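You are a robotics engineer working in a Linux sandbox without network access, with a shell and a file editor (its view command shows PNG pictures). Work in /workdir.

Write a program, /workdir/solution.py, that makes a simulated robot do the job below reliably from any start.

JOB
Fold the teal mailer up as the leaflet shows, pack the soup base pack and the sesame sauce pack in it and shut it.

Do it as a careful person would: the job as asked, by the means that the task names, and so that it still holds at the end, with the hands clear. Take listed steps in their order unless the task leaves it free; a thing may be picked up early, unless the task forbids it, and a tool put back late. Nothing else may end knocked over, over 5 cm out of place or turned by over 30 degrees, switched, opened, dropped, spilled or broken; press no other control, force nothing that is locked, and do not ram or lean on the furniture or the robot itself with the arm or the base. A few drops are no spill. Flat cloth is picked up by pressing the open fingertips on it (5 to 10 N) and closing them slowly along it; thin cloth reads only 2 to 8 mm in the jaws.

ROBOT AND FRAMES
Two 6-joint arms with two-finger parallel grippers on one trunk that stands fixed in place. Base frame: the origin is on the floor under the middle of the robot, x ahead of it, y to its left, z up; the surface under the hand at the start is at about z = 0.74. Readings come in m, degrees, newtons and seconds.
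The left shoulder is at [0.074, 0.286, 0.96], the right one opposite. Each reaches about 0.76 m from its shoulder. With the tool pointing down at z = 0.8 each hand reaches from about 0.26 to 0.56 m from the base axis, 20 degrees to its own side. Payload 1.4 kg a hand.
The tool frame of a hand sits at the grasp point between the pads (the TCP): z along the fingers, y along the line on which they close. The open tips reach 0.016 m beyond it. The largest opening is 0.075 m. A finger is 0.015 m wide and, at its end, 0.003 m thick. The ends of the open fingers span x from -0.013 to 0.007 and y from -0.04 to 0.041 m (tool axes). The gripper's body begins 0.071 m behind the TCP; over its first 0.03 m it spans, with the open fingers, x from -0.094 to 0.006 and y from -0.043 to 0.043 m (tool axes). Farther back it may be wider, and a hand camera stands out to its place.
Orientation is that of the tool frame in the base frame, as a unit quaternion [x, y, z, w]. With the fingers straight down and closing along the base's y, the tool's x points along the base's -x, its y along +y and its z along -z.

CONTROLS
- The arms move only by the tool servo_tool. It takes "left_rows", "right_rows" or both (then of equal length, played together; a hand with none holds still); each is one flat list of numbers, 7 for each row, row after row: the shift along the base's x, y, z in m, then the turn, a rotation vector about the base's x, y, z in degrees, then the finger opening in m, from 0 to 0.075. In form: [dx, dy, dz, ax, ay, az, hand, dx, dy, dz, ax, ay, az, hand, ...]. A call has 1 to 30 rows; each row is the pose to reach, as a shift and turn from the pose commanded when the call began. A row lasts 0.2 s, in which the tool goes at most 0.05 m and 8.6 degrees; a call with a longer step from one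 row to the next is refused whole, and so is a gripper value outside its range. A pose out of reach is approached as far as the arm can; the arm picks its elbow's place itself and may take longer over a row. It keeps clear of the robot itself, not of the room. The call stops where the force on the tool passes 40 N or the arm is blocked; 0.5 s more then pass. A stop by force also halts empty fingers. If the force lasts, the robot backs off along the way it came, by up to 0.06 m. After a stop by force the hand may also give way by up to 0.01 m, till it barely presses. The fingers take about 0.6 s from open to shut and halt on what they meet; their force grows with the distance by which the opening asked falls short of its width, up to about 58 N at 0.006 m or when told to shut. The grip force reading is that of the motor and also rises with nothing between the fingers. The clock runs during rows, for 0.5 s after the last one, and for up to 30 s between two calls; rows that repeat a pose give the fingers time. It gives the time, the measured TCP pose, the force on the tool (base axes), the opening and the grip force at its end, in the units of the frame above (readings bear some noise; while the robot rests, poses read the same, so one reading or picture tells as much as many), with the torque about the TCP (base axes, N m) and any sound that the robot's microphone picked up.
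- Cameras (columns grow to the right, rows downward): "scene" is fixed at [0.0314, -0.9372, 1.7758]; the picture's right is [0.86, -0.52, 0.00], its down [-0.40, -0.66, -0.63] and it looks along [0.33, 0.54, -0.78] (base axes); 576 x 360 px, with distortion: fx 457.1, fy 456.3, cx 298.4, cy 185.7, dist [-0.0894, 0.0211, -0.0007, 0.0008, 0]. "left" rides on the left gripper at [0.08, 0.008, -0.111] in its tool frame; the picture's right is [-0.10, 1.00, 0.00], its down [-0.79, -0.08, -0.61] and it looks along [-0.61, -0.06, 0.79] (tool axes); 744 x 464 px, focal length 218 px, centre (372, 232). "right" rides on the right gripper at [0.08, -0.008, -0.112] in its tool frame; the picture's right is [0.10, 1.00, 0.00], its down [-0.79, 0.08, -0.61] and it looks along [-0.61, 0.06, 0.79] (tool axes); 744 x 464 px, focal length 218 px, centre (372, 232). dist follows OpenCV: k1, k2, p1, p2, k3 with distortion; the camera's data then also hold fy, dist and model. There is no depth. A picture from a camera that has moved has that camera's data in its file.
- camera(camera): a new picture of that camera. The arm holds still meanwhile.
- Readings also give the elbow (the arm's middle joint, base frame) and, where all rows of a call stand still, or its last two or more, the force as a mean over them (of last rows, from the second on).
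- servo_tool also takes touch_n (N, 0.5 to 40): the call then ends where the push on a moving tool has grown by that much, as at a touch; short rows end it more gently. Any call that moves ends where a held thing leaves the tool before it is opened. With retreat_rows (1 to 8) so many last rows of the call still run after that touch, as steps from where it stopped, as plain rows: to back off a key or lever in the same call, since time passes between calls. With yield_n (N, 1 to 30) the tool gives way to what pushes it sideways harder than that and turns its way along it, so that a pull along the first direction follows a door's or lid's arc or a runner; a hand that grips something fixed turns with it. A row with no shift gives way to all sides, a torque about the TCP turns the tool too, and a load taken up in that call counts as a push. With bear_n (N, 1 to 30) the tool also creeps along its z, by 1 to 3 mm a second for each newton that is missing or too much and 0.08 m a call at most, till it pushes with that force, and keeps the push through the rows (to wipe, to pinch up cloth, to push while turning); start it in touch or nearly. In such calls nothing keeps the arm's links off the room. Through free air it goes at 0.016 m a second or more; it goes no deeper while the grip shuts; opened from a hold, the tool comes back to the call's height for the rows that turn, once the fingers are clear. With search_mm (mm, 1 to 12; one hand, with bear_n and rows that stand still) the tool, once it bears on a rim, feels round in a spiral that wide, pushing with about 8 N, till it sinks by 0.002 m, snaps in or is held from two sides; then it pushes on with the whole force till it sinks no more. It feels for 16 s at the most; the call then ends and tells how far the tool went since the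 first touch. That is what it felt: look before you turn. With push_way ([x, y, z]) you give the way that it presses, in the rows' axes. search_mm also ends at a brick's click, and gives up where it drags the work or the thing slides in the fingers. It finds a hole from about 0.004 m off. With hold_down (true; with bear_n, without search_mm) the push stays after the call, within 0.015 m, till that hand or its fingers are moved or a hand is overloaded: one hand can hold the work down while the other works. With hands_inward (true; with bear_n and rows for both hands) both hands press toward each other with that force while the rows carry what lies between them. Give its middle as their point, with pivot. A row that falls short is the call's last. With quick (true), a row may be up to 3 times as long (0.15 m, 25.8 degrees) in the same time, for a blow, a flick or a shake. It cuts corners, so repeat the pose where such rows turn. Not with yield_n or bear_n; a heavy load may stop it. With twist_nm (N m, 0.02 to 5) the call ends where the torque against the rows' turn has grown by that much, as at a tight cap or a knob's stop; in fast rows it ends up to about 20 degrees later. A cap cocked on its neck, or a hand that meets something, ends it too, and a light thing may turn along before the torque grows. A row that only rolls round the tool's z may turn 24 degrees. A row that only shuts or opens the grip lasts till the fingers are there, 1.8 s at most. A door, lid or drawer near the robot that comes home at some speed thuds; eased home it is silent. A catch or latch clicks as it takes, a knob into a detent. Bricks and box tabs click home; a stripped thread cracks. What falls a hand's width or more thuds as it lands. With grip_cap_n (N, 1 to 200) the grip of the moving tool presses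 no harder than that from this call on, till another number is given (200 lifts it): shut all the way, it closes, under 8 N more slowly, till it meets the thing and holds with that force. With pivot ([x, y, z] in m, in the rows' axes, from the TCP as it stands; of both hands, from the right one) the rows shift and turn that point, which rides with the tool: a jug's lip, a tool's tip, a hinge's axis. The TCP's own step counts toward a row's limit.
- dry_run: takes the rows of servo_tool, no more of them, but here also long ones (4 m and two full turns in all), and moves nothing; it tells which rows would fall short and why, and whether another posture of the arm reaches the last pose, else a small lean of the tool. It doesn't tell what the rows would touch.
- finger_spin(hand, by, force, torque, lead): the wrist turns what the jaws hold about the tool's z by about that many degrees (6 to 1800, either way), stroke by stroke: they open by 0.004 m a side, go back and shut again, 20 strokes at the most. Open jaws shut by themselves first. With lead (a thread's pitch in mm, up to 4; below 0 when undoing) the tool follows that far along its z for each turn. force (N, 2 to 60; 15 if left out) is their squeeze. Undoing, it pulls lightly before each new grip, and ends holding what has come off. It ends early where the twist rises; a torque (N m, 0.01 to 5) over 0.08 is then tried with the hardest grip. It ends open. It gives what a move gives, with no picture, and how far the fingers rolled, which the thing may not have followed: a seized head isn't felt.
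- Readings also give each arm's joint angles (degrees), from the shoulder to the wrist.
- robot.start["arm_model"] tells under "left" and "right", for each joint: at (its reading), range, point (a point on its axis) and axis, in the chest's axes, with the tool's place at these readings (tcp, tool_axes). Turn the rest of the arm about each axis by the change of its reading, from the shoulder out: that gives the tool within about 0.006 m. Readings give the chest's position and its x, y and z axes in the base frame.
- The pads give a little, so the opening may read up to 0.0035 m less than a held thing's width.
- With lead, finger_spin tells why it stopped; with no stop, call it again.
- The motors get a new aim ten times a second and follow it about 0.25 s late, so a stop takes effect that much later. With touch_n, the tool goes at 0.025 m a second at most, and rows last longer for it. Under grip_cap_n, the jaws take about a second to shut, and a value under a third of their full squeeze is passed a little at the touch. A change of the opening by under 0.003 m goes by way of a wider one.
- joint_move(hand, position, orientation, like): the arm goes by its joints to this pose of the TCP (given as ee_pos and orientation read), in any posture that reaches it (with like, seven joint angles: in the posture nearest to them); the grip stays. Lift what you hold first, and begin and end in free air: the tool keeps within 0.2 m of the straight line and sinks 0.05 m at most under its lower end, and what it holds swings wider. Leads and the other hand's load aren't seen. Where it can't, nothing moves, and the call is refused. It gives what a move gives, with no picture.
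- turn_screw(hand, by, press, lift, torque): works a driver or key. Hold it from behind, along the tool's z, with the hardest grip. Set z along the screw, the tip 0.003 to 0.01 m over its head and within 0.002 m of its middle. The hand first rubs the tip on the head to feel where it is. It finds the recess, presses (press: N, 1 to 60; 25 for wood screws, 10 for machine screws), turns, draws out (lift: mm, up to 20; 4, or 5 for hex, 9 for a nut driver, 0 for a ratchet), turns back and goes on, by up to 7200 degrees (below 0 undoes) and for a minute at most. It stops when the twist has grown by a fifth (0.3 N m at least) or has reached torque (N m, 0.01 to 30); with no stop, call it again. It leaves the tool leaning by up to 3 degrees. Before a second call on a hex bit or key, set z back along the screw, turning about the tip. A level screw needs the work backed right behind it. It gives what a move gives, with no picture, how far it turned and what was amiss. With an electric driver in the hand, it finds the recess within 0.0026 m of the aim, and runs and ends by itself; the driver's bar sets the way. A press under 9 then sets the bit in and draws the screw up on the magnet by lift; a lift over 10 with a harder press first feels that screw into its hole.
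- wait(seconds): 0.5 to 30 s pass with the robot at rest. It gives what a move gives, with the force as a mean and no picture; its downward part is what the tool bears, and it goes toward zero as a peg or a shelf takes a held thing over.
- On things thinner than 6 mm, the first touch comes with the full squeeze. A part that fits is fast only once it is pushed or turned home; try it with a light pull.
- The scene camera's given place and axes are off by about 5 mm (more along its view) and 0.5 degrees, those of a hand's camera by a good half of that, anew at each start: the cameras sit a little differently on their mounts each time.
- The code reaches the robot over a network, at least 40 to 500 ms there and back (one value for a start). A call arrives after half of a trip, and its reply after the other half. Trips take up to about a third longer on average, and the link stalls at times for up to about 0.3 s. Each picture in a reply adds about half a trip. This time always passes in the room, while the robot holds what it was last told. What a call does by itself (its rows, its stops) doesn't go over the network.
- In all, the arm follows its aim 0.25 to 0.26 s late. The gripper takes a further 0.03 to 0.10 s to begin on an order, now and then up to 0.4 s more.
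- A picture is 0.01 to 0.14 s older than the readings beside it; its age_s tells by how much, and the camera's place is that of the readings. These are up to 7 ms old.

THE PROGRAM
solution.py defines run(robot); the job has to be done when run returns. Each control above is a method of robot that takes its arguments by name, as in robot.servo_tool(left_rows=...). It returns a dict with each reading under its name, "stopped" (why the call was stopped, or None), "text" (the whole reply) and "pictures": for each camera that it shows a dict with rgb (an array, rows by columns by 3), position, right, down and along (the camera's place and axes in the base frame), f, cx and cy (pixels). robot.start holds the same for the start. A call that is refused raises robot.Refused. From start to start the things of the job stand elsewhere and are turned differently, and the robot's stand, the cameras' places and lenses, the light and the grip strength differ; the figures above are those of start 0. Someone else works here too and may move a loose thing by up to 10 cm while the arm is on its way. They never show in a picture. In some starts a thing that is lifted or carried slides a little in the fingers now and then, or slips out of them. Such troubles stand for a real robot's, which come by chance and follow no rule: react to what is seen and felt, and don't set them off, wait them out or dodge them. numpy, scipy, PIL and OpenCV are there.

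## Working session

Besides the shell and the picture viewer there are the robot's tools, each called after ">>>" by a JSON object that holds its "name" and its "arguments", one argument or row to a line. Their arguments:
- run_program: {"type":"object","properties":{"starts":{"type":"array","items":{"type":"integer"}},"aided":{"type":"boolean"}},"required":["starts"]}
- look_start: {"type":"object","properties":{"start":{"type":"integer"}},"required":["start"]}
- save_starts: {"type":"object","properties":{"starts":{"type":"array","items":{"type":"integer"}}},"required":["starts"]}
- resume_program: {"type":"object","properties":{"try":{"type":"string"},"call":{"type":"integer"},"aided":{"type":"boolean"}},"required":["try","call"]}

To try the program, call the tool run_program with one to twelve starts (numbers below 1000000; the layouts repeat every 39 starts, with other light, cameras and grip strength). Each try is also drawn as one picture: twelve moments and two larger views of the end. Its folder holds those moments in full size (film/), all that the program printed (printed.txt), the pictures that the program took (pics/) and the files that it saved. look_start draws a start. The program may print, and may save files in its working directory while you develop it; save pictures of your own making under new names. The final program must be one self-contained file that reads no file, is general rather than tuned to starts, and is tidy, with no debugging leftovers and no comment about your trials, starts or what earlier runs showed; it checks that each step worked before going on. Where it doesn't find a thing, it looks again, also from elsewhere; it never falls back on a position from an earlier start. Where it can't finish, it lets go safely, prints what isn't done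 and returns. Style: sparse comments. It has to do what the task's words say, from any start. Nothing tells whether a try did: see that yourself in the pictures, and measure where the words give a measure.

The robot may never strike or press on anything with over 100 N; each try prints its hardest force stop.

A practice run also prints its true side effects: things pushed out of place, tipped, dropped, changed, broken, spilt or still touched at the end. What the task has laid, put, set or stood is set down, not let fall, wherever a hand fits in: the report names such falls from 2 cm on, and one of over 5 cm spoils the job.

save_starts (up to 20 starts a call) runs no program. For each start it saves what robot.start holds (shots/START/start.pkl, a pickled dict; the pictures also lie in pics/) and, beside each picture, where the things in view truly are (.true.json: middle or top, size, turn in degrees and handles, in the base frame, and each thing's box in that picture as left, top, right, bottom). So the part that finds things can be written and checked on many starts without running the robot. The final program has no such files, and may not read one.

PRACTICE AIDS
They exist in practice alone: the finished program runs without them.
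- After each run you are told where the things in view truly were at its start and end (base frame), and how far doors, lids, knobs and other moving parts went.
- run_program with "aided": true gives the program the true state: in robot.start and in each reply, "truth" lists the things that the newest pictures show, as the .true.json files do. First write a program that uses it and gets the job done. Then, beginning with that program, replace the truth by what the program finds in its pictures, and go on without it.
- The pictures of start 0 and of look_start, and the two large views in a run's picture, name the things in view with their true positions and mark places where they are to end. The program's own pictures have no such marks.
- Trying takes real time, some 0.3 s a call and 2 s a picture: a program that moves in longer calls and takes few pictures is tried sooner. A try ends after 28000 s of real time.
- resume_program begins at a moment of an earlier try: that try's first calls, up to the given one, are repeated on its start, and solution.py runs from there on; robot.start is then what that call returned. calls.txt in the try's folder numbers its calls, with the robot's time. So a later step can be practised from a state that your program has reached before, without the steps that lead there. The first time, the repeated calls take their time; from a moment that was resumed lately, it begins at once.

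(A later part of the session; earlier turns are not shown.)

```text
truly, parts that move: teal mailer front wall turns from 90 (shut) to 0 (open) degrees: 0 at the start, 0 to 141.7 on the way, 82.4 at the end; teal mailer right front ear turns from 90 (shut) to 0 (open) degrees: -0 at the start, -10.8 to 147.7 on the way, 89.5 at the end; teal mailer left front ear turns from 90 (shut) to 0 (open) degrees: -0 at the start, -10.8 to 145.8 on the way, 89.5 at the end; teal mailer right outer wall turns from 90 (shut) to 0 (open) degrees: -0 at the start, -0 to 90.4 on the way, 89.6 at the end; teal mailer left outer wall turns from 90 (shut) to 0 (open) degrees: -0 at the start, -0 to 90.4 on the way, 89.6 at the end; teal mailer back wall turns from 90 (shut) to 0 (open) degrees: -0 at the start, -0 to 91.3 on the way, 91.3 at the end; teal mailer right wall top turns from 90 (shut) to 0 (open) degrees: -0 at the start, -0 to 97.3 on the way, 80.7 at the end; teal mailer left wall top turns from 90 (shut) to 0 (open) degrees: -0 at the start, -0.3 to 97.1 on the way, 81.1 at the end

start 67: the program ran to its end; ended at 1138 s after 584 calls; force stops 0; side effects: none; picture: runs/077_start67/film.png
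truly, at the start (base frame, m): teal mailer middle [0.388, -0.143, 0.741], turned -84.0 degrees; soup base pack middle [0.434, 0.145, 0.748], turned -129.0 degrees; teal mailer inside top [0.392, -0.143, 0.743], turned -84.0 degrees; sesame sauce pack middle [0.585, 0.073, 0.748], turned 158.0 degrees; teal mailer front wall middle [0.308, -0.152, 0.741], turned to 0.0 degrees (shut 90.0, open 0.0); teal mailer right front ear middle [0.32, -0.258, 0.741], turned to -0.0 degrees (shut 90.0, open 0.0); teal mailer left front ear middle [0.298, -0.045, 0.741], turned to -0.0 degrees (shut 90.0, open 0.0); teal mailer right outer wall middle [0.401, -0.26, 0.741], turned to -0.0 degrees (shut 90.0, open 0.0); teal mailer right wall top middle [0.404, -0.293, 0.741], turned to -0.0 degrees (shut 90.0, open 0.0); teal mailer left outer wall middle [0.376, -0.026, 0.741], turned to -0.0 degrees (shut 90.0, open 0.0); teal mailer back wall middle [0.469, -0.134, 0.741], turned to -0.0 degrees (shut 90.0, open 0.0); teal mailer right inner wall middle [0.407, -0.325, 0.741], turned to -0.0 degrees (shut 90.0, open 0.0); teal mailer left wall top middle [0.372, 0.007, 0.741], turned to -0.0 degrees (shut 90.0, open 0.0); teal mailer right back ear middle [0.479, -0.241, 0.741], turned to 0.0 degrees (shut 90.0, open 0.0); teal mailer left back ear middle [0.456, -0.028, 0.741], turned to 0.0 degrees (shut 90.0, open 0.0); teal mailer left inner wall middle [0.369, 0.039, 0.741], turned to -0.0 degrees (shut 90.0, open 0.0)
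truly, at the end (base frame, m): teal mailer middle [0.419, -0.04, 0.741], turned -95.0 degrees; teal mailer right wall top middle [0.412, -0.125, 0.801], turned to 78.1 degrees (shut 90.0, open 0.0); teal mailer left wall top middle [0.426, 0.045, 0.801], turned to 82.0 degrees (shut 90.0, open 0.0); teal mailer left front ear middle [0.393, 0.047, 0.772], turned to 89.7 degrees (shut 90.0, open 0.0); teal mailer right front ear middle [0.379, -0.122, 0.772], turned to 89.4 degrees (shut 90.0, open 0.0); teal mailer right lid wing middle [0.414, -0.117, 0.777], turned to 89.7 degrees (shut 90.0, open 0.0); teal mailer left lid wing middle [0.427, 0.037, 0.777], turned to 89.0 degrees (shut 90.0, open 0.0); teal mailer right inner wall middle [0.413, -0.121, 0.773], turned to 101.1 degrees (shut 90.0, open 0.0); teal mailer right outer wall middle [0.412, -0.128, 0.771], turned to 89.6 degrees (shut 90.0, open 0.0); teal mailer left inner wall middle [0.426, 0.041, 0.773], turned to 97.2 degrees (shut 90.0, open 0.0); teal mailer left outer wall middle [0.427, 0.048, 0.771], turned to 89.6 degrees (shut 90.0, open 0.0); teal mailer lid middle [0.42, -0.04, 0.798], turned to 91.4 degrees (shut 90.0, open 0.0); teal mailer front wall middle [0.364, -0.036, 0.77], turned to 82.4 degrees (shut 90.0, open 0.0); teal mailer tuck flap middle [0.37, -0.036, 0.77], turned to 88.0 degrees (shut 90.0, open 0.0); teal mailer back wall middle [0.47, -0.044, 0.771], turned to 91.3 degrees (shut 90.0, open 0.0)
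truly, parts that move: teal mailer front wall turns from 90 (shut) to 0 (open) degrees: 0 at the start, -0.1 to 141.1 on the way, 82.4 at the end; teal mailer right front ear turns from 90 (shut) to 0 (open) degrees: -0 at the start, -9.6 to 150 on the way, 89.4 at the end; teal mailer left front ear turns from 90 (shut) to 0 (open) degrees: -0 at the start, -9.6 to 145.7 on the way, 89.7 at the end; teal mailer right outer wall turns from 90 (shut) to 0 (open) degrees: -0 at the start, -0 to 90.4 on the way, 89.6 at the end; teal mailer right wall top turns from 90 (shut) to 0 (open) degrees: -0 at the start, -0 to 94.6 on the way, 78.1 at the end; teal mailer left outer wall turns from 90 (shut) to 0 (open) degrees: -0 at the start, -0 to 90.4 on the way, 89.6 at the end; teal mailer back wall turns from 90 (shut) to 0 (open) degrees: -0 at the start, -0 to 91.3 on the way, 91.3 at the end; teal mailer right inner wall turns from 90 (shut) to 0 (open) degrees: -0 at the start, -0 to 112.7 on the way, 101.1 at the end

start 68: the program ran to its end; ended at 814 s after 439 calls; force stops 0; side effects: none; picture: runs/077_start68/film.png
truly, at the start (base frame, m): teal mailer middle [0.414, -0.173, 0.741], turned -129.0 degrees; soup base pack middle [0.439, 0.144, 0.748], turned -66.0 degrees; teal mailer inside top [0.417, -0.176, 0.743], turned -129.0 degrees; sesame sauce pack middle [0.589, 0.162, 0.748], turned 160.0 degrees; teal mailer right front ear middle [0.285, -0.206, 0.741], turned to -0.0 degrees (shut 90.0, open 0.0); teal mailer front wall middle [0.352, -0.122, 0.741], turned to 0.0 degrees (shut 90.0, open 0.0); teal mailer right outer wall middle [0.34, -0.265, 0.741], turned to -0.0 degrees (shut 90.0, open 0.0); teal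 mailer right wall top middle [0.319, -0.29, 0.741], turned to -0.0 degrees (shut 90.0, open 0.0); teal mailer right inner wall middle [0.299, -0.315, 0.741], turned to -0.0 degrees (shut 90.0, open 0.0); teal mailer left front ear middle [0.42, -0.039, 0.741], turned to -0.0 degrees (shut 90.0, open 0.0); teal mailer right back ear middle [0.408, -0.307, 0.741], turned to 0.0 degrees (shut 90.0, open 0.0); teal mailer back wall middle [0.477, -0.224, 0.741], turned to -0.0 degrees (shut 90.0, open 0.0); teal mailer left outer wall middle [0.489, -0.082, 0.741], turned to -0.0 degrees (shut 90.0, open 0.0); teal mailer left wall top middle [0.51, -0.056, 0.741], turned to -0.0 degrees (shut 90.0, open 0.0); teal mailer left back ear middle [0.544, -0.14, 0.741], turned to 0.0 degrees (shut 90.0, open 0.0); teal mailer right lid wing middle [0.477, -0.351, 0.741], turned to 0.0 degrees (shut 90.0, open 0.0)
truly, at the end (base frame, m): teal mailer middle [0.413, -0.041, 0.741], turned -94.0 degrees; soup base pack middle [0.405, -0.48, 0.748], turned -28.0 degrees; teal mailer inside top [0.417, -0.041, 0.743], turned -94.0 degrees; sesame sauce pack middle [0.346, -0.577, 0.748], turned 135.0 degrees; teal mailer right lid wing middle [0.501, -0.145, 0.842], turned to 0.2 degrees (shut 90.0, open 0.0); teal mailer left lid wing middle [0.512, 0.052, 0.842], turned to 0.5 degrees (shut 90.0, open 0.0); teal mailer left front ear middle [0.363, 0.07, 0.769], turned to -0.9 degrees (shut 90.0, open 0.0); teal mailer right front ear middle [0.359, -0.143, 0.771], turned to 23.5 degrees (shut 90.0, open 0.0); teal mailer tuck flap middle [0.535, -0.048, 0.912], turned to 1.3 degrees (shut 90.0, open 0.0); teal mailer right back ear middle [0.45, -0.125, 0.776], turned to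 96.2 degrees (shut 90.0, open 0.0); teal mailer lid middle [0.507, -0.046, 0.842], turned to 0.4 degrees (shut 90.0, open 0.0); teal mailer right outer wall middle [0.406, -0.158, 0.742], turned to 0.0 degrees (shut 90.0, open 0.0); teal mailer right wall top middle [0.404, -0.191, 0.742], turned to -0.0 degrees (shut 90.0, open 0.0); teal mailer left outer wall middle [0.421, 0.077, 0.742], turned to 0.5 degrees (shut 90.0, open 0.0); teal mailer left wall top middle [0.423, 0.11, 0.742], turned to -0.1 degrees (shut 90.0, open 0.0); teal mailer front wall middle [0.356, -0.037, 0.77], turned to 78.6 degrees (shut 90.0, open 0.0)
truly, parts that move: teal mailer right front ear turns from 90 (shut) to 0 (open) degrees: -0 at the start, -8.3 to 31.8 on the way, 23.5 at the end; teal mailer front wall turns from 90 (shut) to 0 (open) degrees: 0 at the start, -0.1 to 139.7 on the way, 78.6 at the end; teal mailer right outer wall turns from 90 (shut) to 0 (open) degrees: -0 at the start, -0.1 to 0.4 on the way, 0 at the end; teal mailer right wall top turns from 90 (shut) to 0 (open) degrees: -0 at the start, -0 to -0 on the way, -0 at the end; teal mailer right inner wall turns from 90 (shut) to 0 (open) degrees: -0 at the start, -0 to -0 on the way, -0 at the end; teal mailer left front ear turns from 90 (shut) to 0 (open) degrees: -0 at the start, -6.8 to -0 on the way, -0.9 at the end; teal mailer right back ear turns from 90 (shut) to 0 (open) degrees: 0 at the start, -1.1 to 160.4 on the way, 96.2 at the end; teal mailer back wall turns from 90 (shut) to 0 (open) degrees: -0 at the start, -0.1 to 137.2 on the way, 67.2 at the end

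start 70: the program ran to its end; ended at 1198 s after 587 calls; force stops 0; side effects: none; picture: runs/077_start70/film.png
truly, at the start (base frame, m): teal mailer middle [0.449, -0.082, 0.741], turned -135.0 degrees; soup base pack middle [0.396, 0.208, 0.748], turned -100.0 degrees; teal mailer inside top [0.452, -0.085, 0.743], turned -135.0 degrees; sesame sauce pack middle [0.612, 0.193, 0.748], turned -65.0 degrees; teal mailer right front ear middle [0.317, -0.102, 0.741], turned to -0.0 degrees (shut 90.0, open 0.0); teal mailer front wall middle [0.392, -0.025, 0.741], turned to 0.0 degrees (shut 90.0, open 0.0); teal mailer right outer wall middle [0.366, -0.165, 0.741], turned to -0.0 degrees (shut 90.0, open 0.0); teal mailer right wall top middle [0.343, -0.189, 0.741], turned to -0.0 degrees (shut 90.0, open 0.0); teal mailer right inner wall middle [0.32, -0.211, 0.741], turned to -0.0 degrees (shut 90.0, open 0.0); teal mailer right back ear middle [0.43, -0.214, 0.741], turned to 0.0 degrees (shut 90.0, open 0.0); teal mailer back wall middle [0.507, -0.139, 0.741], turned to -0.0 degrees (shut 90.0, open 0.0); teal mailer left front ear middle [0.469, 0.05, 0.741], turned to -0.0 degrees (shut 90.0, open 0.0); teal mailer left outer wall middle [0.533, 0.002, 0.741], turned to -0.0 degrees (shut 90.0, open 0.0); teal mailer right lid wing middle [0.493, -0.265, 0.741], turned to 0.0 degrees (shut 90.0, open 0.0); teal mailer left wall top middle [0.556, 0.025, 0.741], turned to -0.0 degrees (shut 90.0, open 0.0); teal mailer left back ear middle [0.581, -0.062, 0.741], turned to 0.0 degrees (shut 90.0, open 0.0)
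truly, at the end (base frame, m): teal mailer middle [0.416, -0.05, 0.741], turned -96.0 degrees; teal mailer right wall top middle [0.407, -0.135, 0.801], turned to 78.9 degrees (shut 90.0, open 0.0); teal mailer left wall top middle [0.424, 0.035, 0.801], turned to 80.0 degrees (shut 90.0, open 0.0); teal mailer left front ear middle [0.391, 0.038, 0.772], turned to 89.7 degrees (shut 90.0, open 0.0); teal mailer right front ear middle [0.374, -0.131, 0.772], turned to 89.6 degrees (shut 90.0, open 0.0); teal mailer right lid wing middle [0.409, -0.127, 0.777], turned to 90.1 degrees (shut 90.0, open 0.0); teal mailer left lid wing middle [0.424, 0.027, 0.777], turned to 89.1 degrees (shut 90.0, open 0.0); teal mailer right inner wall middle [0.408, -0.131, 0.773], turned to 100.3 degrees (shut 90.0, open 0.0); teal mailer right outer wall middle [0.407, -0.138, 0.771], turned to 89.6 degrees (shut 90.0, open 0.0); teal mailer left inner wall middle [0.423, 0.031, 0.773], turned to 99.2 degrees (shut 90.0, open 0.0); teal mailer left outer wall middle [0.424, 0.038, 0.771], turned to 89.6 degrees (shut 90.0, open 0.0); teal mailer lid middle [0.416, -0.05, 0.798], turned to 91.4 degrees (shut 90.0, open 0.0); teal mailer front wall middle [0.36, -0.045, 0.77], turned to 82.2 degrees (shut 90.0, open 0.0); teal mailer tuck flap middle [0.367, -0.045, 0.77], turned to 88.0 degrees (shut 90.0, open 0.0); teal mailer back wall middle [0.466, -0.055, 0.771], turned to 91.3 degrees (shut 90.0, open 0.0); leaflet middle [0.794, 0.037, 0.873], turned -93.0 degrees
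truly, parts that move: teal mailer right front ear turns from 90 (shut) to 0 (open) degrees: -0 at the start, -11 to 148.7 on the way, 89.6 at the end; teal mailer front wall turns from 90 (shut) to 0 (open) degrees: 0 at the start, 0 to 141.7 on the way, 82.2 at the end; teal mailer right outer wall turns from 90 (shut) to 0 (open) degrees: -0 at the start, -0 to 90.4 on the way, 89.6 at the end; teal mailer right wall top turns from 90 (shut) to 0 (open) degrees: -0 at the start, -0.1 to 97.5 on the way, 78.9 at the end; teal mailer right inner wall turns from 90 (shut) to 0 (open) degrees: -0 at the start, -0 to 111.6 on the way, 100.3 at the end; teal mailer right back ear turns from 90 (shut) to 0 (open) degrees: 0 at the start, -1.1 to 140.9 on the way, 89.5 at the end; teal mailer back wall turns from 90 (shut) to 0 (open) degrees: -0 at the start, -0 to 91.3 on the way, 91.3 at the end; teal mailer left front ear turns from 90 (shut) to 0 (open) degrees: -0 at the start, -11 to 148.4 on the way, 89.7 at the end

start 71: the program ran to its end; ended at 1316 s after 614 calls; force stops 0; side effects: none; picture: runs/077_start71/film.png
truly, at the start (base frame, m): teal mailer middle [0.376, -0.065, 0.741], turned -99.0 degrees; soup base pack middle [0.566, 0.142, 0.748], turned -176.0 degrees; teal mailer inside top [0.38, -0.066, 0.743], turned -99.0 degrees; sesame sauce pack middle [0.378, 0.19, 0.748], turned -26.0 degrees; teal mailer left inner wall middle [0.405, 0.115, 0.741], turned to 0.0 degrees (shut 90.0, open 0.0); teal mailer left wall top middle [0.4, 0.084, 0.741], turned to -0.0 degrees (shut 90.0, open 0.0); teal mailer front wall middle [0.297, -0.053, 0.741], turned to 0.0 degrees (shut 90.0, open 0.0); teal mailer left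 front ear middle [0.314, 0.053, 0.741], turned to -0.0 degrees (shut 90.0, open 0.0); teal mailer left outer wall middle [0.395, 0.051, 0.741], turned to -0.0 degrees (shut 90.0, open 0.0); teal mailer right front ear middle [0.281, -0.159, 0.741], turned to -0.0 degrees (shut 90.0, open 0.0); teal mailer right outer wall middle [0.358, -0.182, 0.741], turned to -0.0 degrees (shut 90.0, open 0.0); teal mailer left back ear middle [0.472, 0.029, 0.741], turned to 0.0 degrees (shut 90.0, open 0.0); teal mailer right wall top middle [0.353, -0.214, 0.741], turned to -0.0 degrees (shut 90.0, open 0.0); teal mailer back wall middle [0.457, -0.078, 0.741], turned to -0.0 degrees (shut 90.0, open 0.0); teal mailer right inner wall middle [0.348, -0.246, 0.741], turned to 0.0 degrees (shut 90.0, open 0.0); teal mailer right back ear middle [0.439, -0.184, 0.741], turned to 0.0 degrees (shut 90.0, open 0.0)
truly, at the end (base frame, m): teal mailer right wall top middle [0.419, -0.123, 0.801], turned to 78.8 degrees (shut 90.0, open 0.0); teal mailer left wall top middle [0.422, 0.048, 0.801], turned to 80.0 degrees (shut 90.0, open 0.0); teal mailer right front ear middle [0.386, -0.122, 0.772], turned to 89.4 degrees (shut 90.0, open 0.0); teal mailer left front ear middle [0.39, 0.048, 0.772], turned to 89.4 degrees (shut 90.0, open 0.0); teal mailer right lid wing middle [0.42, -0.115, 0.777], turned to 89.3 degrees (shut 90.0, open 0.0); teal mailer right inner wall middle [0.419, -0.119, 0.773], turned to 100.4 degrees (shut 90.0, open 0.0); teal mailer right outer wall middle [0.418, -0.126, 0.771], turned to 89.6 degrees (shut 90.0, open 0.0); teal mailer left lid wing middle [0.423, 0.04, 0.777], turned to 89.0 degrees (shut 90.0, open 0.0); teal mailer left inner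 wall middle [0.422, 0.044, 0.773], turned to 99.2 degrees (shut 90.0, open 0.0); teal mailer left outer wall middle [0.422, 0.051, 0.771], turned to 89.6 degrees (shut 90.0, open 0.0); teal mailer lid middle [0.421, -0.038, 0.798], turned to 91.3 degrees (shut 90.0, open 0.0); teal mailer front wall middle [0.365, -0.036, 0.77], turned to 83.1 degrees (shut 90.0, open 0.0); teal mailer tuck flap middle [0.371, -0.037, 0.77], turned to 88.0 degrees (shut 90.0, open 0.0); teal mailer back wall middle [0.471, -0.039, 0.771], turned to 91.3 degrees (shut 90.0, open 0.0); leaflet middle [0.782, -0.132, 0.873], turned -98.0 degrees
truly, parts that move: teal mailer left inner wall turns from 90 (shut) to 0 (open) degrees: 0 at the start, 0 to 109.1 on the way, 99.2 at the end; teal mailer left wall top turns from 90 (shut) to 0 (open) degrees: -0 at the start, -0.1 to 97.3 on the way, 80 at the end; teal mailer front wall turns from 90 (shut) to 0 (open) degrees: 0 at the start, 0 to 141.2 on the way, 83.1 at the end; teal mailer left front ear turns from 90 (shut) to 0 (open) degrees: -0 at the start, -9.8 to 145.6 on the way, 89.4 at the end; teal mailer left outer wall turns from 90 (shut) to 0 (open) degrees: -0 at the start, -0.1 to 90.4 on the way, 89.6 at the end; teal mailer right front ear turns from 90 (shut) to 0 (open) degrees: -0 at the start, -9.8 to 146.2 on the way, 89.4 at the end; teal mailer right outer wall turns from 90 (shut) to 0 (open) degrees: -0 at the start, -0 to 90.4 on the way, 89.6 at the end; teal mailer left back ear turns from 90 (shut) to 0 (open) degrees: 0 at the start, -3.5 to 150 on the way, 89.4 at the end

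start 73: the program ran to its end; ended at 1224 s after 597 calls; force stops 0; side effects: none; picture: runs/077_start73/film.png
truly, at the start (base frame, m): teal mailer middle [0.446, -0.088, 0.741], turned -175.0 degrees; soup base pack middle [0.325, 0.059, 0.748], turned 10.0 degrees; teal mailer inside top [0.446, -0.092, 0.743], turned -175.0 degrees; sesame sauce pack middle [0.459, 0.065, 0.748], turned 172.0 degrees; teal mailer right wall top middle [0.296, -0.101, 0.741], turned to -0.0 degrees (shut 90.0, open 0.0); teal mailer right outer wall middle [0.328, -0.098, 0.741], turned to -0.0 degrees (shut 90.0, open 0.0); teal mailer right back ear middle [0.346, -0.176, 0.741], turned to 0.0 degrees (shut 90.0, open 0.0); teal mailer right inner wall middle [0.264, -0.104, 0.741], turned to -0.0 degrees (shut 90.0, open 0.0); teal mailer right front ear middle [0.332, -0.018, 0.741], turned to -0.0 degrees (shut 90.0, open 0.0); teal mailer right lid wing middle [0.362, -0.256, 0.741], turned to 0.0 degrees (shut 90.0, open 0.0); teal mailer back wall middle [0.453, -0.168, 0.741], turned to -0.0 degrees (shut 90.0, open 0.0); teal mailer front wall middle [0.439, -0.007, 0.741], turned to 0.0 degrees (shut 90.0, open 0.0); teal mailer lid middle [0.46, -0.247, 0.741], turned to -0.0 degrees (shut 90.0, open 0.0); teal mailer tuck flap middle [0.467, -0.323, 0.741], turned to -0.0 degrees (shut 90.0, open 0.0); teal mailer left back ear middle [0.56, -0.157, 0.741], turned to 0.0 degrees (shut 90.0, open 0.0); teal mailer left outer wall middle [0.563, -0.077, 0.741], turned to -0.0 degrees (shut 90.0, open 0.0)
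truly, at the end (base frame, m): teal mailer middle [0.422, -0.039, 0.741], turned -94.0 degrees; teal mailer right wall top middle [0.416, -0.124, 0.801], turned to 79.5 degrees (shut 90.0, open 0.0); teal mailer left wall top middle [0.428, 0.046, 0.801], turned to 79.7 degrees (shut 90.0, open 0.0); teal mailer right front ear middle [0.383, -0.122, 0.772], turned to 89.4 degrees (shut 90.0, open 0.0); teal mailer right lid wing middle [0.417, -0.116, 0.777], turned to 90.4 degrees (shut 90.0, open 0.0); teal mailer left front ear middle [0.396, 0.048, 0.772], turned to 89.4 degrees (shut 90.0, open 0.0); teal mailer right inner wall middle [0.416, -0.12, 0.773], turned to 99.7 degrees (shut 90.0, open 0.0); teal mailer right outer wall middle [0.416, -0.127, 0.771], turned to 89.6 degrees (shut 90.0, open 0.0); teal mailer left lid wing middle [0.429, 0.038, 0.777], turned to 89.0 degrees (shut 90.0, open 0.0); teal mailer left inner wall middle [0.428, 0.042, 0.773], turned to 99.5 degrees (shut 90.0, open 0.0); teal mailer left outer wall middle [0.429, 0.049, 0.771], turned to 89.6 degrees (shut 90.0, open 0.0); teal mailer lid middle [0.422, -0.039, 0.798], turned to 91.4 degrees (shut 90.0, open 0.0); teal mailer front wall middle [0.367, -0.035, 0.77], turned to 82.4 degrees (shut 90.0, open 0.0); teal mailer tuck flap middle [0.373, -0.036, 0.77], turned to 88.0 degrees (shut 90.0, open 0.0); teal mailer back wall middle [0.473, -0.043, 0.771], turned to 91.3 degrees (shut 90.0, open 0.0)
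truly, parts that move: teal mailer right wall top turns from 90 (shut) to 0 (open) degrees: -0 at the start, -0 to 95.8 on the way, 79.5 at the end; teal mailer right outer wall turns from 90 (shut) to 0 (open) degrees: -0 at the start, -0 to 90.4 on the way, 89.6 at the end; teal mailer right back ear turns from 90 (shut) to 0 (open) degrees: 0 at the start, -1.1 to 142.4 on the way, 89.4 at the end; teal mailer right inner wall turns from 90 (shut) to 0 (open) degrees: -0 at the start, -0 to 110.9 on the way, 99.7 at the end; teal mailer right front ear turns from 90 (shut) to 0 (open) degrees: -0 at the start, -9.5 to 147.6 on the way, 89.4 at the end; teal mailer right lid wing turns from 90 (shut) to 0 (open) degrees: 0 at the start, 0 to 151.9 on the way, 90.4 at the end; teal mailer back wall turns from 90 (shut) to 0 (open) degrees: -0 at the start, -0 to 91.3 on the way, 91.3 at the end; teal mailer front wall turns from 90 (shut) to 0 (open) degrees: 0 at the start, 0 to 141 on the way, 82.4 at the end

start 94: the program ran to its end; ended at 1388 s after 592 calls; force stops 0; side effects: none; picture: runs/077_start94/film.png
truly, at the start (base frame, m): teal mailer middle [0.427, -0.272, 0.741], turned -100.0 degrees; soup base pack middle [0.379, -0.044, 0.748], turned 74.0 degrees; teal mailer inside top [0.431, -0.272, 0.743], turned -100.0 degrees; sesame sauce pack middle [0.536, -0.043, 0.748], turned -96.0 degrees; teal mailer front wall middle [0.347, -0.258, 0.741], turned to 0.0 degrees (shut 90.0, open 0.0); teal mailer right front ear middle [0.33, -0.364, 0.741], turned to -0.0 degrees (shut 90.0, open 0.0); teal mailer left front ear middle [0.366, -0.152, 0.741], turned to -0.0 degrees (shut 90.0, open 0.0); teal mailer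 right outer wall middle [0.407, -0.388, 0.741], turned to -0.0 degrees (shut 90.0, open 0.0); teal mailer left outer wall middle [0.446, -0.155, 0.741], turned to -0.0 degrees (shut 90.0, open 0.0); teal mailer right wall top middle [0.401, -0.42, 0.741], turned to -0.0 degrees (shut 90.0, open 0.0); teal mailer left wall top middle [0.452, -0.123, 0.741], turned to -0.0 degrees (shut 90.0, open 0.0); teal mailer back wall middle [0.507, -0.285, 0.741], turned to -0.0 degrees (shut 90.0, open 0.0); teal mailer right inner wall middle [0.396, -0.452, 0.741], turned to -0.0 degrees (shut 90.0, open 0.0); teal mailer left inner wall middle [0.457, -0.091, 0.741], turned to -0.0 degrees (shut 90.0, open 0.0); teal mailer right back ear middle [0.487, -0.391, 0.741], turned to 0.0 degrees (shut 90.0, open 0.0); teal mailer left back ear middle [0.523, -0.179, 0.741], turned to 0.0 degrees (shut 90.0, open 0.0)
truly, at the end (base frame, m): teal mailer right wall top middle [0.397, -0.137, 0.801], turned to 79.8 degrees (shut 90.0, open 0.0); teal mailer left wall top middle [0.423, 0.032, 0.801], turned to 80.8 degrees (shut 90.0, open 0.0); teal mailer left front ear middle [0.391, 0.037, 0.772], turned to 89.4 degrees (shut 90.0, open 0.0); teal mailer right front ear middle [0.365, -0.132, 0.772], turned to 89.4 degrees (shut 90.0, open 0.0); teal mailer right lid wing middle [0.399, -0.128, 0.777], turned to 90.7 degrees (shut 90.0, open 0.0); teal mailer right inner wall middle [0.397, -0.133, 0.773], turned to 99.4 degrees (shut 90.0, open 0.0); teal mailer right outer wall middle [0.396, -0.14, 0.771], turned to 89.6 degrees (shut 90.0, open 0.0); teal mailer left lid wing middle [0.423, 0.024, 0.777], turned to 89.1 degrees (shut 90.0, open 0.0); teal mailer left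 inner wall middle [0.422, 0.028, 0.773], turned to 98.4 degrees (shut 90.0, open 0.0); teal mailer left outer wall middle [0.423, 0.035, 0.771], turned to 89.6 degrees (shut 90.0, open 0.0); teal mailer lid middle [0.41, -0.052, 0.798], turned to 91.4 degrees (shut 90.0, open 0.0); teal mailer front wall middle [0.356, -0.044, 0.771], turned to 83.5 degrees (shut 90.0, open 0.0); teal mailer tuck flap middle [0.361, -0.045, 0.77], turned to 88.0 degrees (shut 90.0, open 0.0); teal mailer back wall middle [0.46, -0.06, 0.771], turned to 91.3 degrees (shut 90.0, open 0.0)
truly, parts that move: teal mailer front wall turns from 90 (shut) to 0 (open) degrees: 0 at the start, 0 to 142.2 on the way, 83.5 at the end; teal mailer right front ear turns from 90 (shut) to 0 (open) degrees: -0 at the start, -12 to 148 on the way, 89.4 at the end; teal mailer left front ear turns from 90 (shut) to 0 (open) degrees: -0 at the start, -12 to 149.4 on the way, 89.4 at the end; teal mailer right outer wall turns from 90 (shut) to 0 (open) degrees: -0 at the start, -0 to 90.4 on the way, 89.6 at the end; teal mailer left outer wall turns from 90 (shut) to 0 (open) degrees: -0 at the start, -0 to 90.4 on the way, 89.6 at the end; teal mailer right wall top turns from 90 (shut) to 0 (open) degrees: -0 at the start, -0 to 97.8 on the way, 79.8 at the end; teal mailer left wall top turns from 90 (shut) to 0 (open) degrees: -0 at the start, -0.3 to 98.1 on the way, 80.8 at the end; teal mailer back wall turns from 90 (shut) to 0 (open) degrees: -0 at the start, -0.1 to 91.3 on the way, 91.3 at the end

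start 95: the program ran to its end; ended at 1362 s after 700 calls; force stops 0; side effects: none; picture: runs/077_start95/film.png
truly, at the start (base frame, m): teal mailer middle [0.346, -0.146, 0.741], turned -32.0 degrees; soup base pack middle [0.252, 0.226, 0.748], turned -80.0 degrees; teal mailer inside top [0.348, -0.143, 0.743], turned -32.0 degrees; sesame sauce pack middle [0.424, 0.203, 0.748], turned 108.0 degrees; teal mailer front wall middle [0.304, -0.215, 0.741], turned to 0.0 degrees (shut 90.0, open 0.0); teal mailer back wall middle [0.389, -0.077, 0.741], turned to -0.0 degrees (shut 90.0, open 0.0); teal mailer right outer wall middle [0.446, -0.209, 0.741], turned to -0.0 degrees (shut 90.0, open 0.0); teal mailer right front ear middle [0.395, -0.27, 0.741], turned to -0.0 degrees (shut 90.0, open 0.0); teal mailer right back ear middle [0.48, -0.135, 0.741], turned to 0.0 degrees (shut 90.0, open 0.0); teal mailer right wall top middle [0.474, -0.226, 0.741], turned to -0.0 degrees (shut 90.0, open 0.0); teal mailer left outer wall middle [0.246, -0.084, 0.741], turned to -0.0 degrees (shut 90.0, open 0.0); teal mailer left front ear middle [0.213, -0.157, 0.741], turned to -0.0 degrees (shut 90.0, open 0.0); teal mailer left lid wing middle [0.348, 0.042, 0.741], turned to 0.0 degrees (shut 90.0, open 0.0); teal mailer left back ear middle [0.297, -0.022, 0.741], turned to 0.0 degrees (shut 90.0, open 0.0); teal mailer right inner wall middle [0.501, -0.243, 0.741], turned to -0.0 degrees (shut 90.0, open 0.0); teal mailer left wall top middle [0.218, -0.066, 0.741], turned to -0.0 degrees (shut 90.0, open 0.0)
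truly, at the end (base frame, m): teal mailer right wall top middle [0.403, -0.128, 0.801], turned to 80.8 degrees (shut 90.0, open 0.0); teal mailer left wall top middle [0.406, 0.043, 0.801], turned to 80.0 degrees (shut 90.0, open 0.0); teal mailer right front ear middle [0.371, -0.127, 0.772], turned to 89.4 degrees (shut 90.0, open 0.0); teal mailer right lid wing middle [0.404, -0.12, 0.777], turned to 89.0 degrees (shut 90.0, open 0.0); teal mailer left front ear middle [0.374, 0.043, 0.772], turned to 89.4 degrees (shut 90.0, open 0.0); teal mailer right inner wall middle [0.403, -0.124, 0.773], turned to 98.4 degrees (shut 90.0, open 0.0); teal mailer right outer wall middle [0.403, -0.131, 0.771], turned to 89.6 degrees (shut 90.0, open 0.0); teal mailer left lid wing middle [0.407, 0.035, 0.777], turned to 89.0 degrees (shut 90.0, open 0.0); teal mailer left inner wall middle [0.406, 0.039, 0.773], turned to 99.2 degrees (shut 90.0, open 0.0); teal mailer left outer wall middle [0.406, 0.046, 0.771], turned to 89.6 degrees (shut 90.0, open 0.0); teal mailer lid middle [0.405, -0.042, 0.798], turned to 91.4 degrees (shut 90.0, open 0.0); teal mailer front wall middle [0.35, -0.041, 0.771], turned to 83.6 degrees (shut 90.0, open 0.0); teal mailer tuck flap middle [0.355, -0.042, 0.77], turned to 88.0 degrees (shut 90.0, open 0.0); teal mailer back wall middle [0.455, -0.043, 0.771], turned to 91.3 degrees (shut 90.0, open 0.0); leaflet middle [0.682, -0.039, 0.873], turned -92.0 degrees
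truly, parts that move: teal mailer front wall turns from 90 (shut) to 0 (open) degrees: 0 at the start, 0 to 142.5 on the way, 83.6 at the end; teal mailer back wall turns from 90 (shut) to 0 (open) degrees: -0 at the start, -0.1 to 91.3 on the way, 91.3 at the end; teal mailer right outer wall turns from 90 (shut) to 0 (open) degrees: -0 at the start, -0 to 90.4 on the way, 89.6 at the end; teal mailer right front ear turns from 90 (shut) to 0 (open) degrees: -0 at the start, -12.6 to 146.8 on the way, 89.4 at the end; teal mailer right back ear turns from 90 (shut) to 0 (open) degrees: 0 at the start, -1 to 146.8 on the way, 89.4 at the end; teal mailer right wall top turns from 90 (shut) to 0 (open) degrees: -0 at the start, -0 to 97.7 on the way, 80.8 at the end; teal mailer left outer wall turns from 90 (shut) to 0 (open) degrees: -0 at the start, -0.3 to 90.4 on the way, 89.6 at the end; teal mailer left front ear turns from 90 (shut) to 0 (open) degrees: -0 at the start, -12.6 to 147.1 on the way, 89.4 at the end

start 115: the program ran to its end; ended at 1362 s after 614 calls; force stops 0; side effects: none; picture: runs/077_start115/film.png
truly, at the start (base frame, m): teal mailer middle [0.362, -0.13, 0.741], turned -91.0 degrees; soup base pack middle [0.248, 0.146, 0.748], turned -109.0 degrees; teal mailer inside top [0.366, -0.13, 0.743], turned -91.0 degrees; sesame sauce pack middle [0.432, 0.144, 0.748], turned -95.0 degrees; teal mailer right outer wall middle [0.36, -0.248, 0.741], turned to -0.0 degrees (shut 90.0, open 0.0); teal mailer right front ear middle [0.281, -0.236, 0.741], turned to -0.0 degrees (shut 90.0, open 0.0); teal mailer right wall top middle [0.36, -0.281, 0.741], turned to -0.0 degrees (shut 90.0, open 0.0);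 teal mailer front wall middle [0.282, -0.129, 0.741], turned to 0.0 degrees (shut 90.0, open 0.0); teal mailer right back ear middle [0.44, -0.239, 0.741], turned to 0.0 degrees (shut 90.0, open 0.0); teal mailer back wall middle [0.443, -0.131, 0.741], turned to -0.0 degrees (shut 90.0, open 0.0); teal mailer left inner wall middle [0.365, 0.053, 0.741], turned to -0.0 degrees (shut 90.0, open 0.0); teal mailer right inner wall middle [0.359, -0.313, 0.741], turned to -0.0 degrees (shut 90.0, open 0.0); teal mailer left wall top middle [0.365, 0.021, 0.741], turned to -0.0 degrees (shut 90.0, open 0.0); teal mailer right lid wing middle [0.521, -0.231, 0.741], turned to 0.0 degrees (shut 90.0, open 0.0); teal mailer left outer wall middle [0.364, -0.012, 0.741], turned to -0.0 degrees (shut 90.0, open 0.0); teal mailer lid middle [0.523, -0.133, 0.741], turned to -0.0 degrees (shut 90.0, open 0.0)
truly, at the end (base frame, m): teal mailer right wall top middle [0.423, -0.118, 0.801], turned to 81.0 degrees (shut 90.0, open 0.0); teal mailer left wall top middle [0.439, 0.052, 0.801], turned to 80.5 degrees (shut 90.0, open 0.0); teal mailer right front ear middle [0.39, -0.114, 0.772], turned to 89.4 degrees (shut 90.0, open 0.0); teal mailer right lid wing middle [0.425, -0.109, 0.777], turned to 89.8 degrees (shut 90.0, open 0.0); teal mailer right inner wall middle [0.424, -0.114, 0.773], turned to 98.2 degrees (shut 90.0, open 0.0); teal mailer right outer wall middle [0.423, -0.121, 0.771], turned to 89.6 degrees (shut 90.0, open 0.0); teal mailer left front ear middle [0.407, 0.055, 0.772], turned to 89.4 degrees (shut 90.0, open 0.0); teal mailer left lid wing middle [0.44, 0.044, 0.777], turned to 89.0 degrees (shut 90.0, open 0.0); teal mailer left inner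 wall middle [0.439, 0.048, 0.773], turned to 98.7 degrees (shut 90.0, open 0.0); teal mailer left outer wall middle [0.44, 0.055, 0.771], turned to 89.6 degrees (shut 90.0, open 0.0); teal mailer lid middle [0.431, -0.033, 0.798], turned to 91.4 degrees (shut 90.0, open 0.0); teal mailer front wall middle [0.376, -0.027, 0.77], turned to 82.5 degrees (shut 90.0, open 0.0); teal mailer tuck flap middle [0.382, -0.028, 0.77], turned to 88.0 degrees (shut 90.0, open 0.0); teal mailer back wall middle [0.482, -0.038, 0.771], turned to 91.3 degrees (shut 90.0, open 0.0); leaflet middle [0.732, -0.116, 0.873], turned -84.0 degrees
truly, parts that move: teal mailer right outer wall turns from 90 (shut) to 0 (open) degrees: -0 at the start, -0 to 90.4 on the way, 89.6 at the end; teal mailer right front ear turns from 90 (shut) to 0 (open) degrees: -0 at the start, -9.2 to 146.5 on the way, 89.4 at the end; teal mailer right wall top turns from 90 (shut) to 0 (open) degrees: -0 at the start, -0.1 to 96 on the way, 81 at the end; teal mailer front wall turns from 90 (shut) to 0 (open) degrees: 0 at the start, 0 to 140.9 on the way, 82.5 at the end; teal mailer right back ear turns from 90 (shut) to 0 (open) degrees: 0 at the start, -1 to 146.1 on the way, 89.5 at the end; teal mailer back wall turns from 90 (shut) to 0 (open) degrees: -0 at the start, -0 to 91.3 on the way, 91.3 at the end; teal mailer left inner wall turns from 90 (shut) to 0 (open) degrees: -0 at the start, -0.3 to 108.9 on the way, 98.7 at the end; teal mailer right inner wall turns from 90 (shut) to 0 (open) degrees: -0 at the start, -0 to 109.1 on the way, 98.2 at the end

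start 45: the program ran to its end; ended at 978 s after 488 calls; force stops 0; side effects: none; picture: runs/077_start45/film.png
truly, at the start (base frame, m): teal mailer middle [0.313, -0.185, 0.741], turned -74.0 degrees; soup base pack middle [0.422, 0.045, 0.748], turned 79.0 degrees; teal mailer inside top [0.317, -0.183, 0.743], turned -74.0 degrees; sesame sauce pack middle [0.531, 0.128, 0.748], turned 175.0 degrees; teal mailer right back ear middle [0.42, -0.265, 0.741], turned to 0.0 degrees (shut 90.0, open 0.0); teal mailer back wall middle [0.391, -0.162, 0.741], turned to -0.0 degrees (shut 90.0, open 0.0); teal mailer right outer wall middle [0.346, -0.298, 0.741], turned to -0.0 degrees (shut 90.0, open 0.0); teal mailer right wall top middle [0.355, -0.329, 0.741], turned to -0.0 degrees (shut 90.0, open 0.0); teal mailer right lid wing middle [0.495, -0.234, 0.741], turned to 0.0 degrees (shut 90.0, open 0.0); teal mailer lid middle [0.467, -0.14, 0.741], turned to -0.0 degrees (shut 90.0, open 0.0); teal mailer right inner wall middle [0.364, -0.36, 0.741], turned to -0.0 degrees (shut 90.0, open 0.0); teal mailer right front ear middle [0.267, -0.31, 0.741], turned to -0.0 degrees (shut 90.0, open 0.0); teal mailer front wall middle [0.236, -0.207, 0.741], turned to 0.0 degrees (shut 90.0, open 0.0); teal mailer left back ear middle [0.36, -0.059, 0.741], turned to 0.0 degrees (shut 90.0, open 0.0); teal mailer left outer wall middle [0.28, -0.071, 0.741], turned to -0.0 degrees (shut 90.0, open 0.0); teal mailer left lid wing middle [0.44, -0.045, 0.741], turned to 0.0 degrees (shut 90.0, open 0.0)
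truly, at the end (base frame, m): teal mailer middle [0.414, -0.037, 0.741], turned -94.0 degrees; soup base pack middle [0.352, -0.468, 0.748], turned -26.0 degrees; teal mailer inside top [0.418, -0.038, 0.743], turned -94.0 degrees; sesame sauce pack middle [0.529, -0.387, 0.748], turned 169.0 degrees; teal mailer right lid wing middle [0.459, -0.139, 0.851], turned to 0.2 degrees (shut 90.0, open 0.0); teal mailer right wall top middle [0.408, -0.122, 0.801], turned to 80.0 degrees (shut 90.0, open 0.0); teal mailer right front ear middle [0.377, -0.12, 0.771], turned to 89.4 degrees (shut 90.0, open 0.0); teal mailer right outer wall middle [0.408, -0.126, 0.771], turned to 89.6 degrees (shut 90.0, open 0.0); teal mailer right inner wall middle [0.408, -0.119, 0.773], turned to 99.2 degrees (shut 90.0, open 0.0); teal mailer tuck flap middle [0.464, -0.041, 0.926], turned to 1.1 degrees (shut 90.0, open 0.0); teal mailer lid middle [0.465, -0.041, 0.85], turned to 1.5 degrees (shut 90.0, open 0.0); teal mailer front wall middle [0.36, -0.034, 0.771], turned to 84.9 degrees (shut 90.0, open 0.0); teal mailer left lid wing middle [0.471, 0.058, 0.851], turned to 0.3 degrees (shut 90.0, open 0.0); teal mailer left wall top middle [0.419, 0.048, 0.801], turned to 82.2 degrees (shut 90.0, open 0.0); teal mailer left front ear middle [0.388, 0.05, 0.771], turned to 89.4 degrees (shut 90.0, open 0.0); teal mailer left outer wall middle [0.419, 0.051, 0.771], turned to 89.5 degrees (shut 90.0, open 0.0)
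truly, parts that move: teal mailer right back ear turns from 90 (shut) to 0 (open) degrees: 0 at the start, -1 to 148.5 on the way, 89.4 at the end; teal mailer back wall turns from 90 (shut) to 0 (open) degrees: -0 at the start, -0 to 90.1 on the way, 89.2 at the end; teal mailer right outer wall turns from 90 (shut) to 0 (open) degrees: -0 at the start, -0 to 90.4 on the way, 89.6 at the end; teal mailer right wall top turns from 90 (shut) to 0 (open) degrees: -0 at the start, -0 to 96.2 on the way, 80 at the end; teal mailer right lid wing turns from 90 (shut) to 0 (open) degrees: 0 at the start, 0 to 0.2 on the way, 0.2 at the end; teal mailer lid turns from 90 (shut) to 0 (open) degrees: -0 at the start, -0.3 to 13.9 on the way, 1.5 at the end; teal mailer right inner wall turns from 90 (shut) to 0 (open) degrees: -0 at the start, -0 to 110.8 on the way, 99.2 at the end; teal mailer right front ear turns from 90 (shut) to 0 (open) degrees: -0 at the start, -9.9 to 145.2 on the way, 89.4 at the end
```

```bash
cd /workdir; ./lb 77 | sed -E 's/\{[^}]*\}//g; s/ +/ /g; s/<!! [0-9]+ \[.stopped in row [0-9]+ \(right hand\): held thing left[^>]*>/<left>/g'
```

```text
start45 11:calibrate 91:pick 108:pick 123:pick . . . . 184:calibrate 255:front 282:crease 301:drag 316:back 332:drag 349:ears1 369:ears-1 392:side1 * 423:side-1 * 457:pack_i 457:pick <pack is not between fingers> <EXC File "solution.py", line 1703, in until> <part()> <File "solution.py", line 1760, in action> <self.pack_in(name, len(self.packed))> <File "solution.py", line 1913, in wrapped> <File "solution.py", line 1907, in snapshot> <SNAPS.append(pickle.dumps(dict(n=s.robot.n, step=k, d=d, errors={h: a.errors for h, a in s.arms.item> <_pickle.PicklingError: Can't pickle <class '<run_path>.Grasp'>: import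 of module '<run_path>' failed>
start61 11:calibrate 88:pick 105:pick . . . 155:calibrate 225:front 260:crease [L8 (361,4,-131) e0.4,-1.0,-0.2 fl=26 fr=79 ba=26 q0.82 tilt26] 279:back 295:drag 310:ears1 330:ears-1 353:side1 * 385:side-1 * 417:pack_i 417:pick 442:pack_i 442:pick 466:tuck 494:wing1 525:wing-1 554:lid <left> <DONE 575 time 1212.7 cpu 64>
start62 11:calibrate 88:pick 106:pick 122:pick . . . 172:calibrate 244:front 278:crease [L8 (352,-5,-132) e0.2,-0.3,0.1 fl=27 fr=79 ba=27 q0.83 tilt26] 296:back 312:drag 328:ears1 348:ears-1 371:side1 * 402:side-1 * 432:pack_i 432:pick 456:pack_i 456:pick 481:tuck 505:wing1 534:wing-1 565:lid <left> <FAULT lid [0. 1. 0.]> <a flap caught on rim> 588:lid <DONE 611 time 1348.4 cpu 66>
start63 11:calibrate 89:pick 106:pick . . 149:calibrate . . 245:front 274:crease 291:back 307:drag 323:ears1 343:ears-1 366:side1 * 397:side-1 * 429:pack_i 429:pick 452:pack_i 452:pick 475:tuck 501:wing1 530:wing-1 559:lid <FAULT lid [ 1. -1. 1.]> <a flap caught on rim> 578:lid <DONE 600 time 1333.8 cpu 67>
start67 11:calibrate 88:pick 103:pick 120:pick . . . 172:calibrate 243:front 277:crease 296:back 312:drag 327:ears1 347:ears-1 370:side1 * 402:side-1 * 435:pack_i 435:pick 458:pack_i 458:pick 482:tuck 506:wing1 535:wing-1 566:lid <DONE 584 time 1137.4 cpu 63>
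start68 11:calibrate 88:pick 103:pick 118:pick 134:pick . . . . <!! 185 ['stopped in row 12 (right hand): arm was blocked (hand on something outside); commanded pose> <stopped in row 12 (right hand): arm was blocked (hand on something outside); commanded pose is now m> . 206:calibrate 276:front 309:drag [L10 (376,-20,-132) e-0.6,-0.0,-0.1 fl=23 fr=62 ba=24 q0.91 tilt23] 326:crease [L11 (367,-11,-131) e-0.5,-0.2,-0.0 fl=23 fr=79 ba=23 q0.90 tilt23] 346:back 362:drag 379:ears1 399:ears1 419:ears1 439:ears1 <QUIT>
start70 11:calibrate 89:pick 104:pick 119:pick . 151:calibrate 222:front 250:drag [L6 (382,-27,-134) e-0.4,-0.3,0.3 fl=27 fr=58 ba=27 q0.88 tilt26] 265:crease [L7 (367,-10,-131) e-0.5,-0.5,0.1 fl=26 fr=80 ba=26 q0.86 tilt26] 285:back 301:drag 318:ears1 338:ears-1 361:side1 * 393:side-1 * 423:pack_i 423:pick 446:pack_i 446:pick 469:tuck 495:wing1 524:wing-1 553:drag 568:lid <DONE 587 time 1197.7 cpu 68>
start71 11:calibrate 88:pick 103:pick 118:pick 135:pick . . 179:calibrate 250:front 283:crease 302:back 318:drag 333:ears1 353:ears-1 376:side1 * 409:side-1 * 440:pack_i 440:pick 465:pack_i 465:pick 488:tuck 512:wing1 541:wing-1 570:lid <left> <left> <FAULT lid [ 0. 2. -1.]> <a flap caught on rim> 593:lid <DONE 614 time 1315.0 cpu 63>
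start73 11:calibrate 88:pick 105:pick . . . 158:calibrate 228:front 257:drag [L8 (375,-21,-133) e-0.3,-0.5,-0.0 fl=28 fr=58 ba=28 q0.88 tilt27] 273:crease [L9 (360,-7,-130) e-0.3,-0.6,-0.1 fl=27 fr=78 ba=27 q0.87 tilt27] 290:drag [L10 (370,-17,-136) e-0.8,0.2,-0.1 fl=27 fr=79 ba=27 q0.84 tilt26] 306:back 322:drag 338:ears1 358:ears-1 381:side1 * 412:side-1 * 444:pack_i 444:pick 469:pack_i 469:pick 494:tuck 518:wing1 548:wing-1 577:lid <left> <DONE 597 time 1223.7 cpu 71>
start94 11:calibrate 88:pick 105:pick . . . 159:calibrate 229:front 261:crease 278:back 294:drag 310:ears1 330:ears-1 353:side1 * 384:side-1 * 417:pack_i 417:pick 440:pack_i 440:pick 464:tuck 489:wing1 518:wing-1 548:lid <FAULT lid [-1. -0. 1.]> <a flap caught on rim> 569:lid <DONE 592 time 1386.4 cpu 64>
start95 11:calibrate 88:pick 105:pick 120:pick . . . . . . . . 215:calibrate 286:front 320:crease 337:drag 354:back 370:drag 386:ears1 406:drag 421:ears-1 444:side1 * 475:side-1 * 506:pack_i 506:pick 531:pack_i 531:pick 556:tuck 581:drag 596:wing1 625:wing-1 657:lid <left> <FAULT lid [-0. 2. 0.]> <a flap caught on rim> 678:lid <DONE 700 time 1361.5 cpu 77>
start115 11:calibrate 89:pick 104:pick 120:pick . . . . 181:calibrate 252:front 280:crease [L9 (360,-28,-134) e-0.5,0.4,0.1 fl=26 fr=78 ba=27 q0.84 tilt26] 297:back 313:drag 330:ears1 350:ears-1 373:side1 * 406:side-1 * 439:pack_i 439:pick 463:pack_i 463:pick 488:tuck 512:wing1 541:wing-1 570:lid <left> <FAULT lid [-1. 1. 1.]> <a flap caught on rim> 592:lid <DONE 614 time 1361.4 cpu 64>
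```

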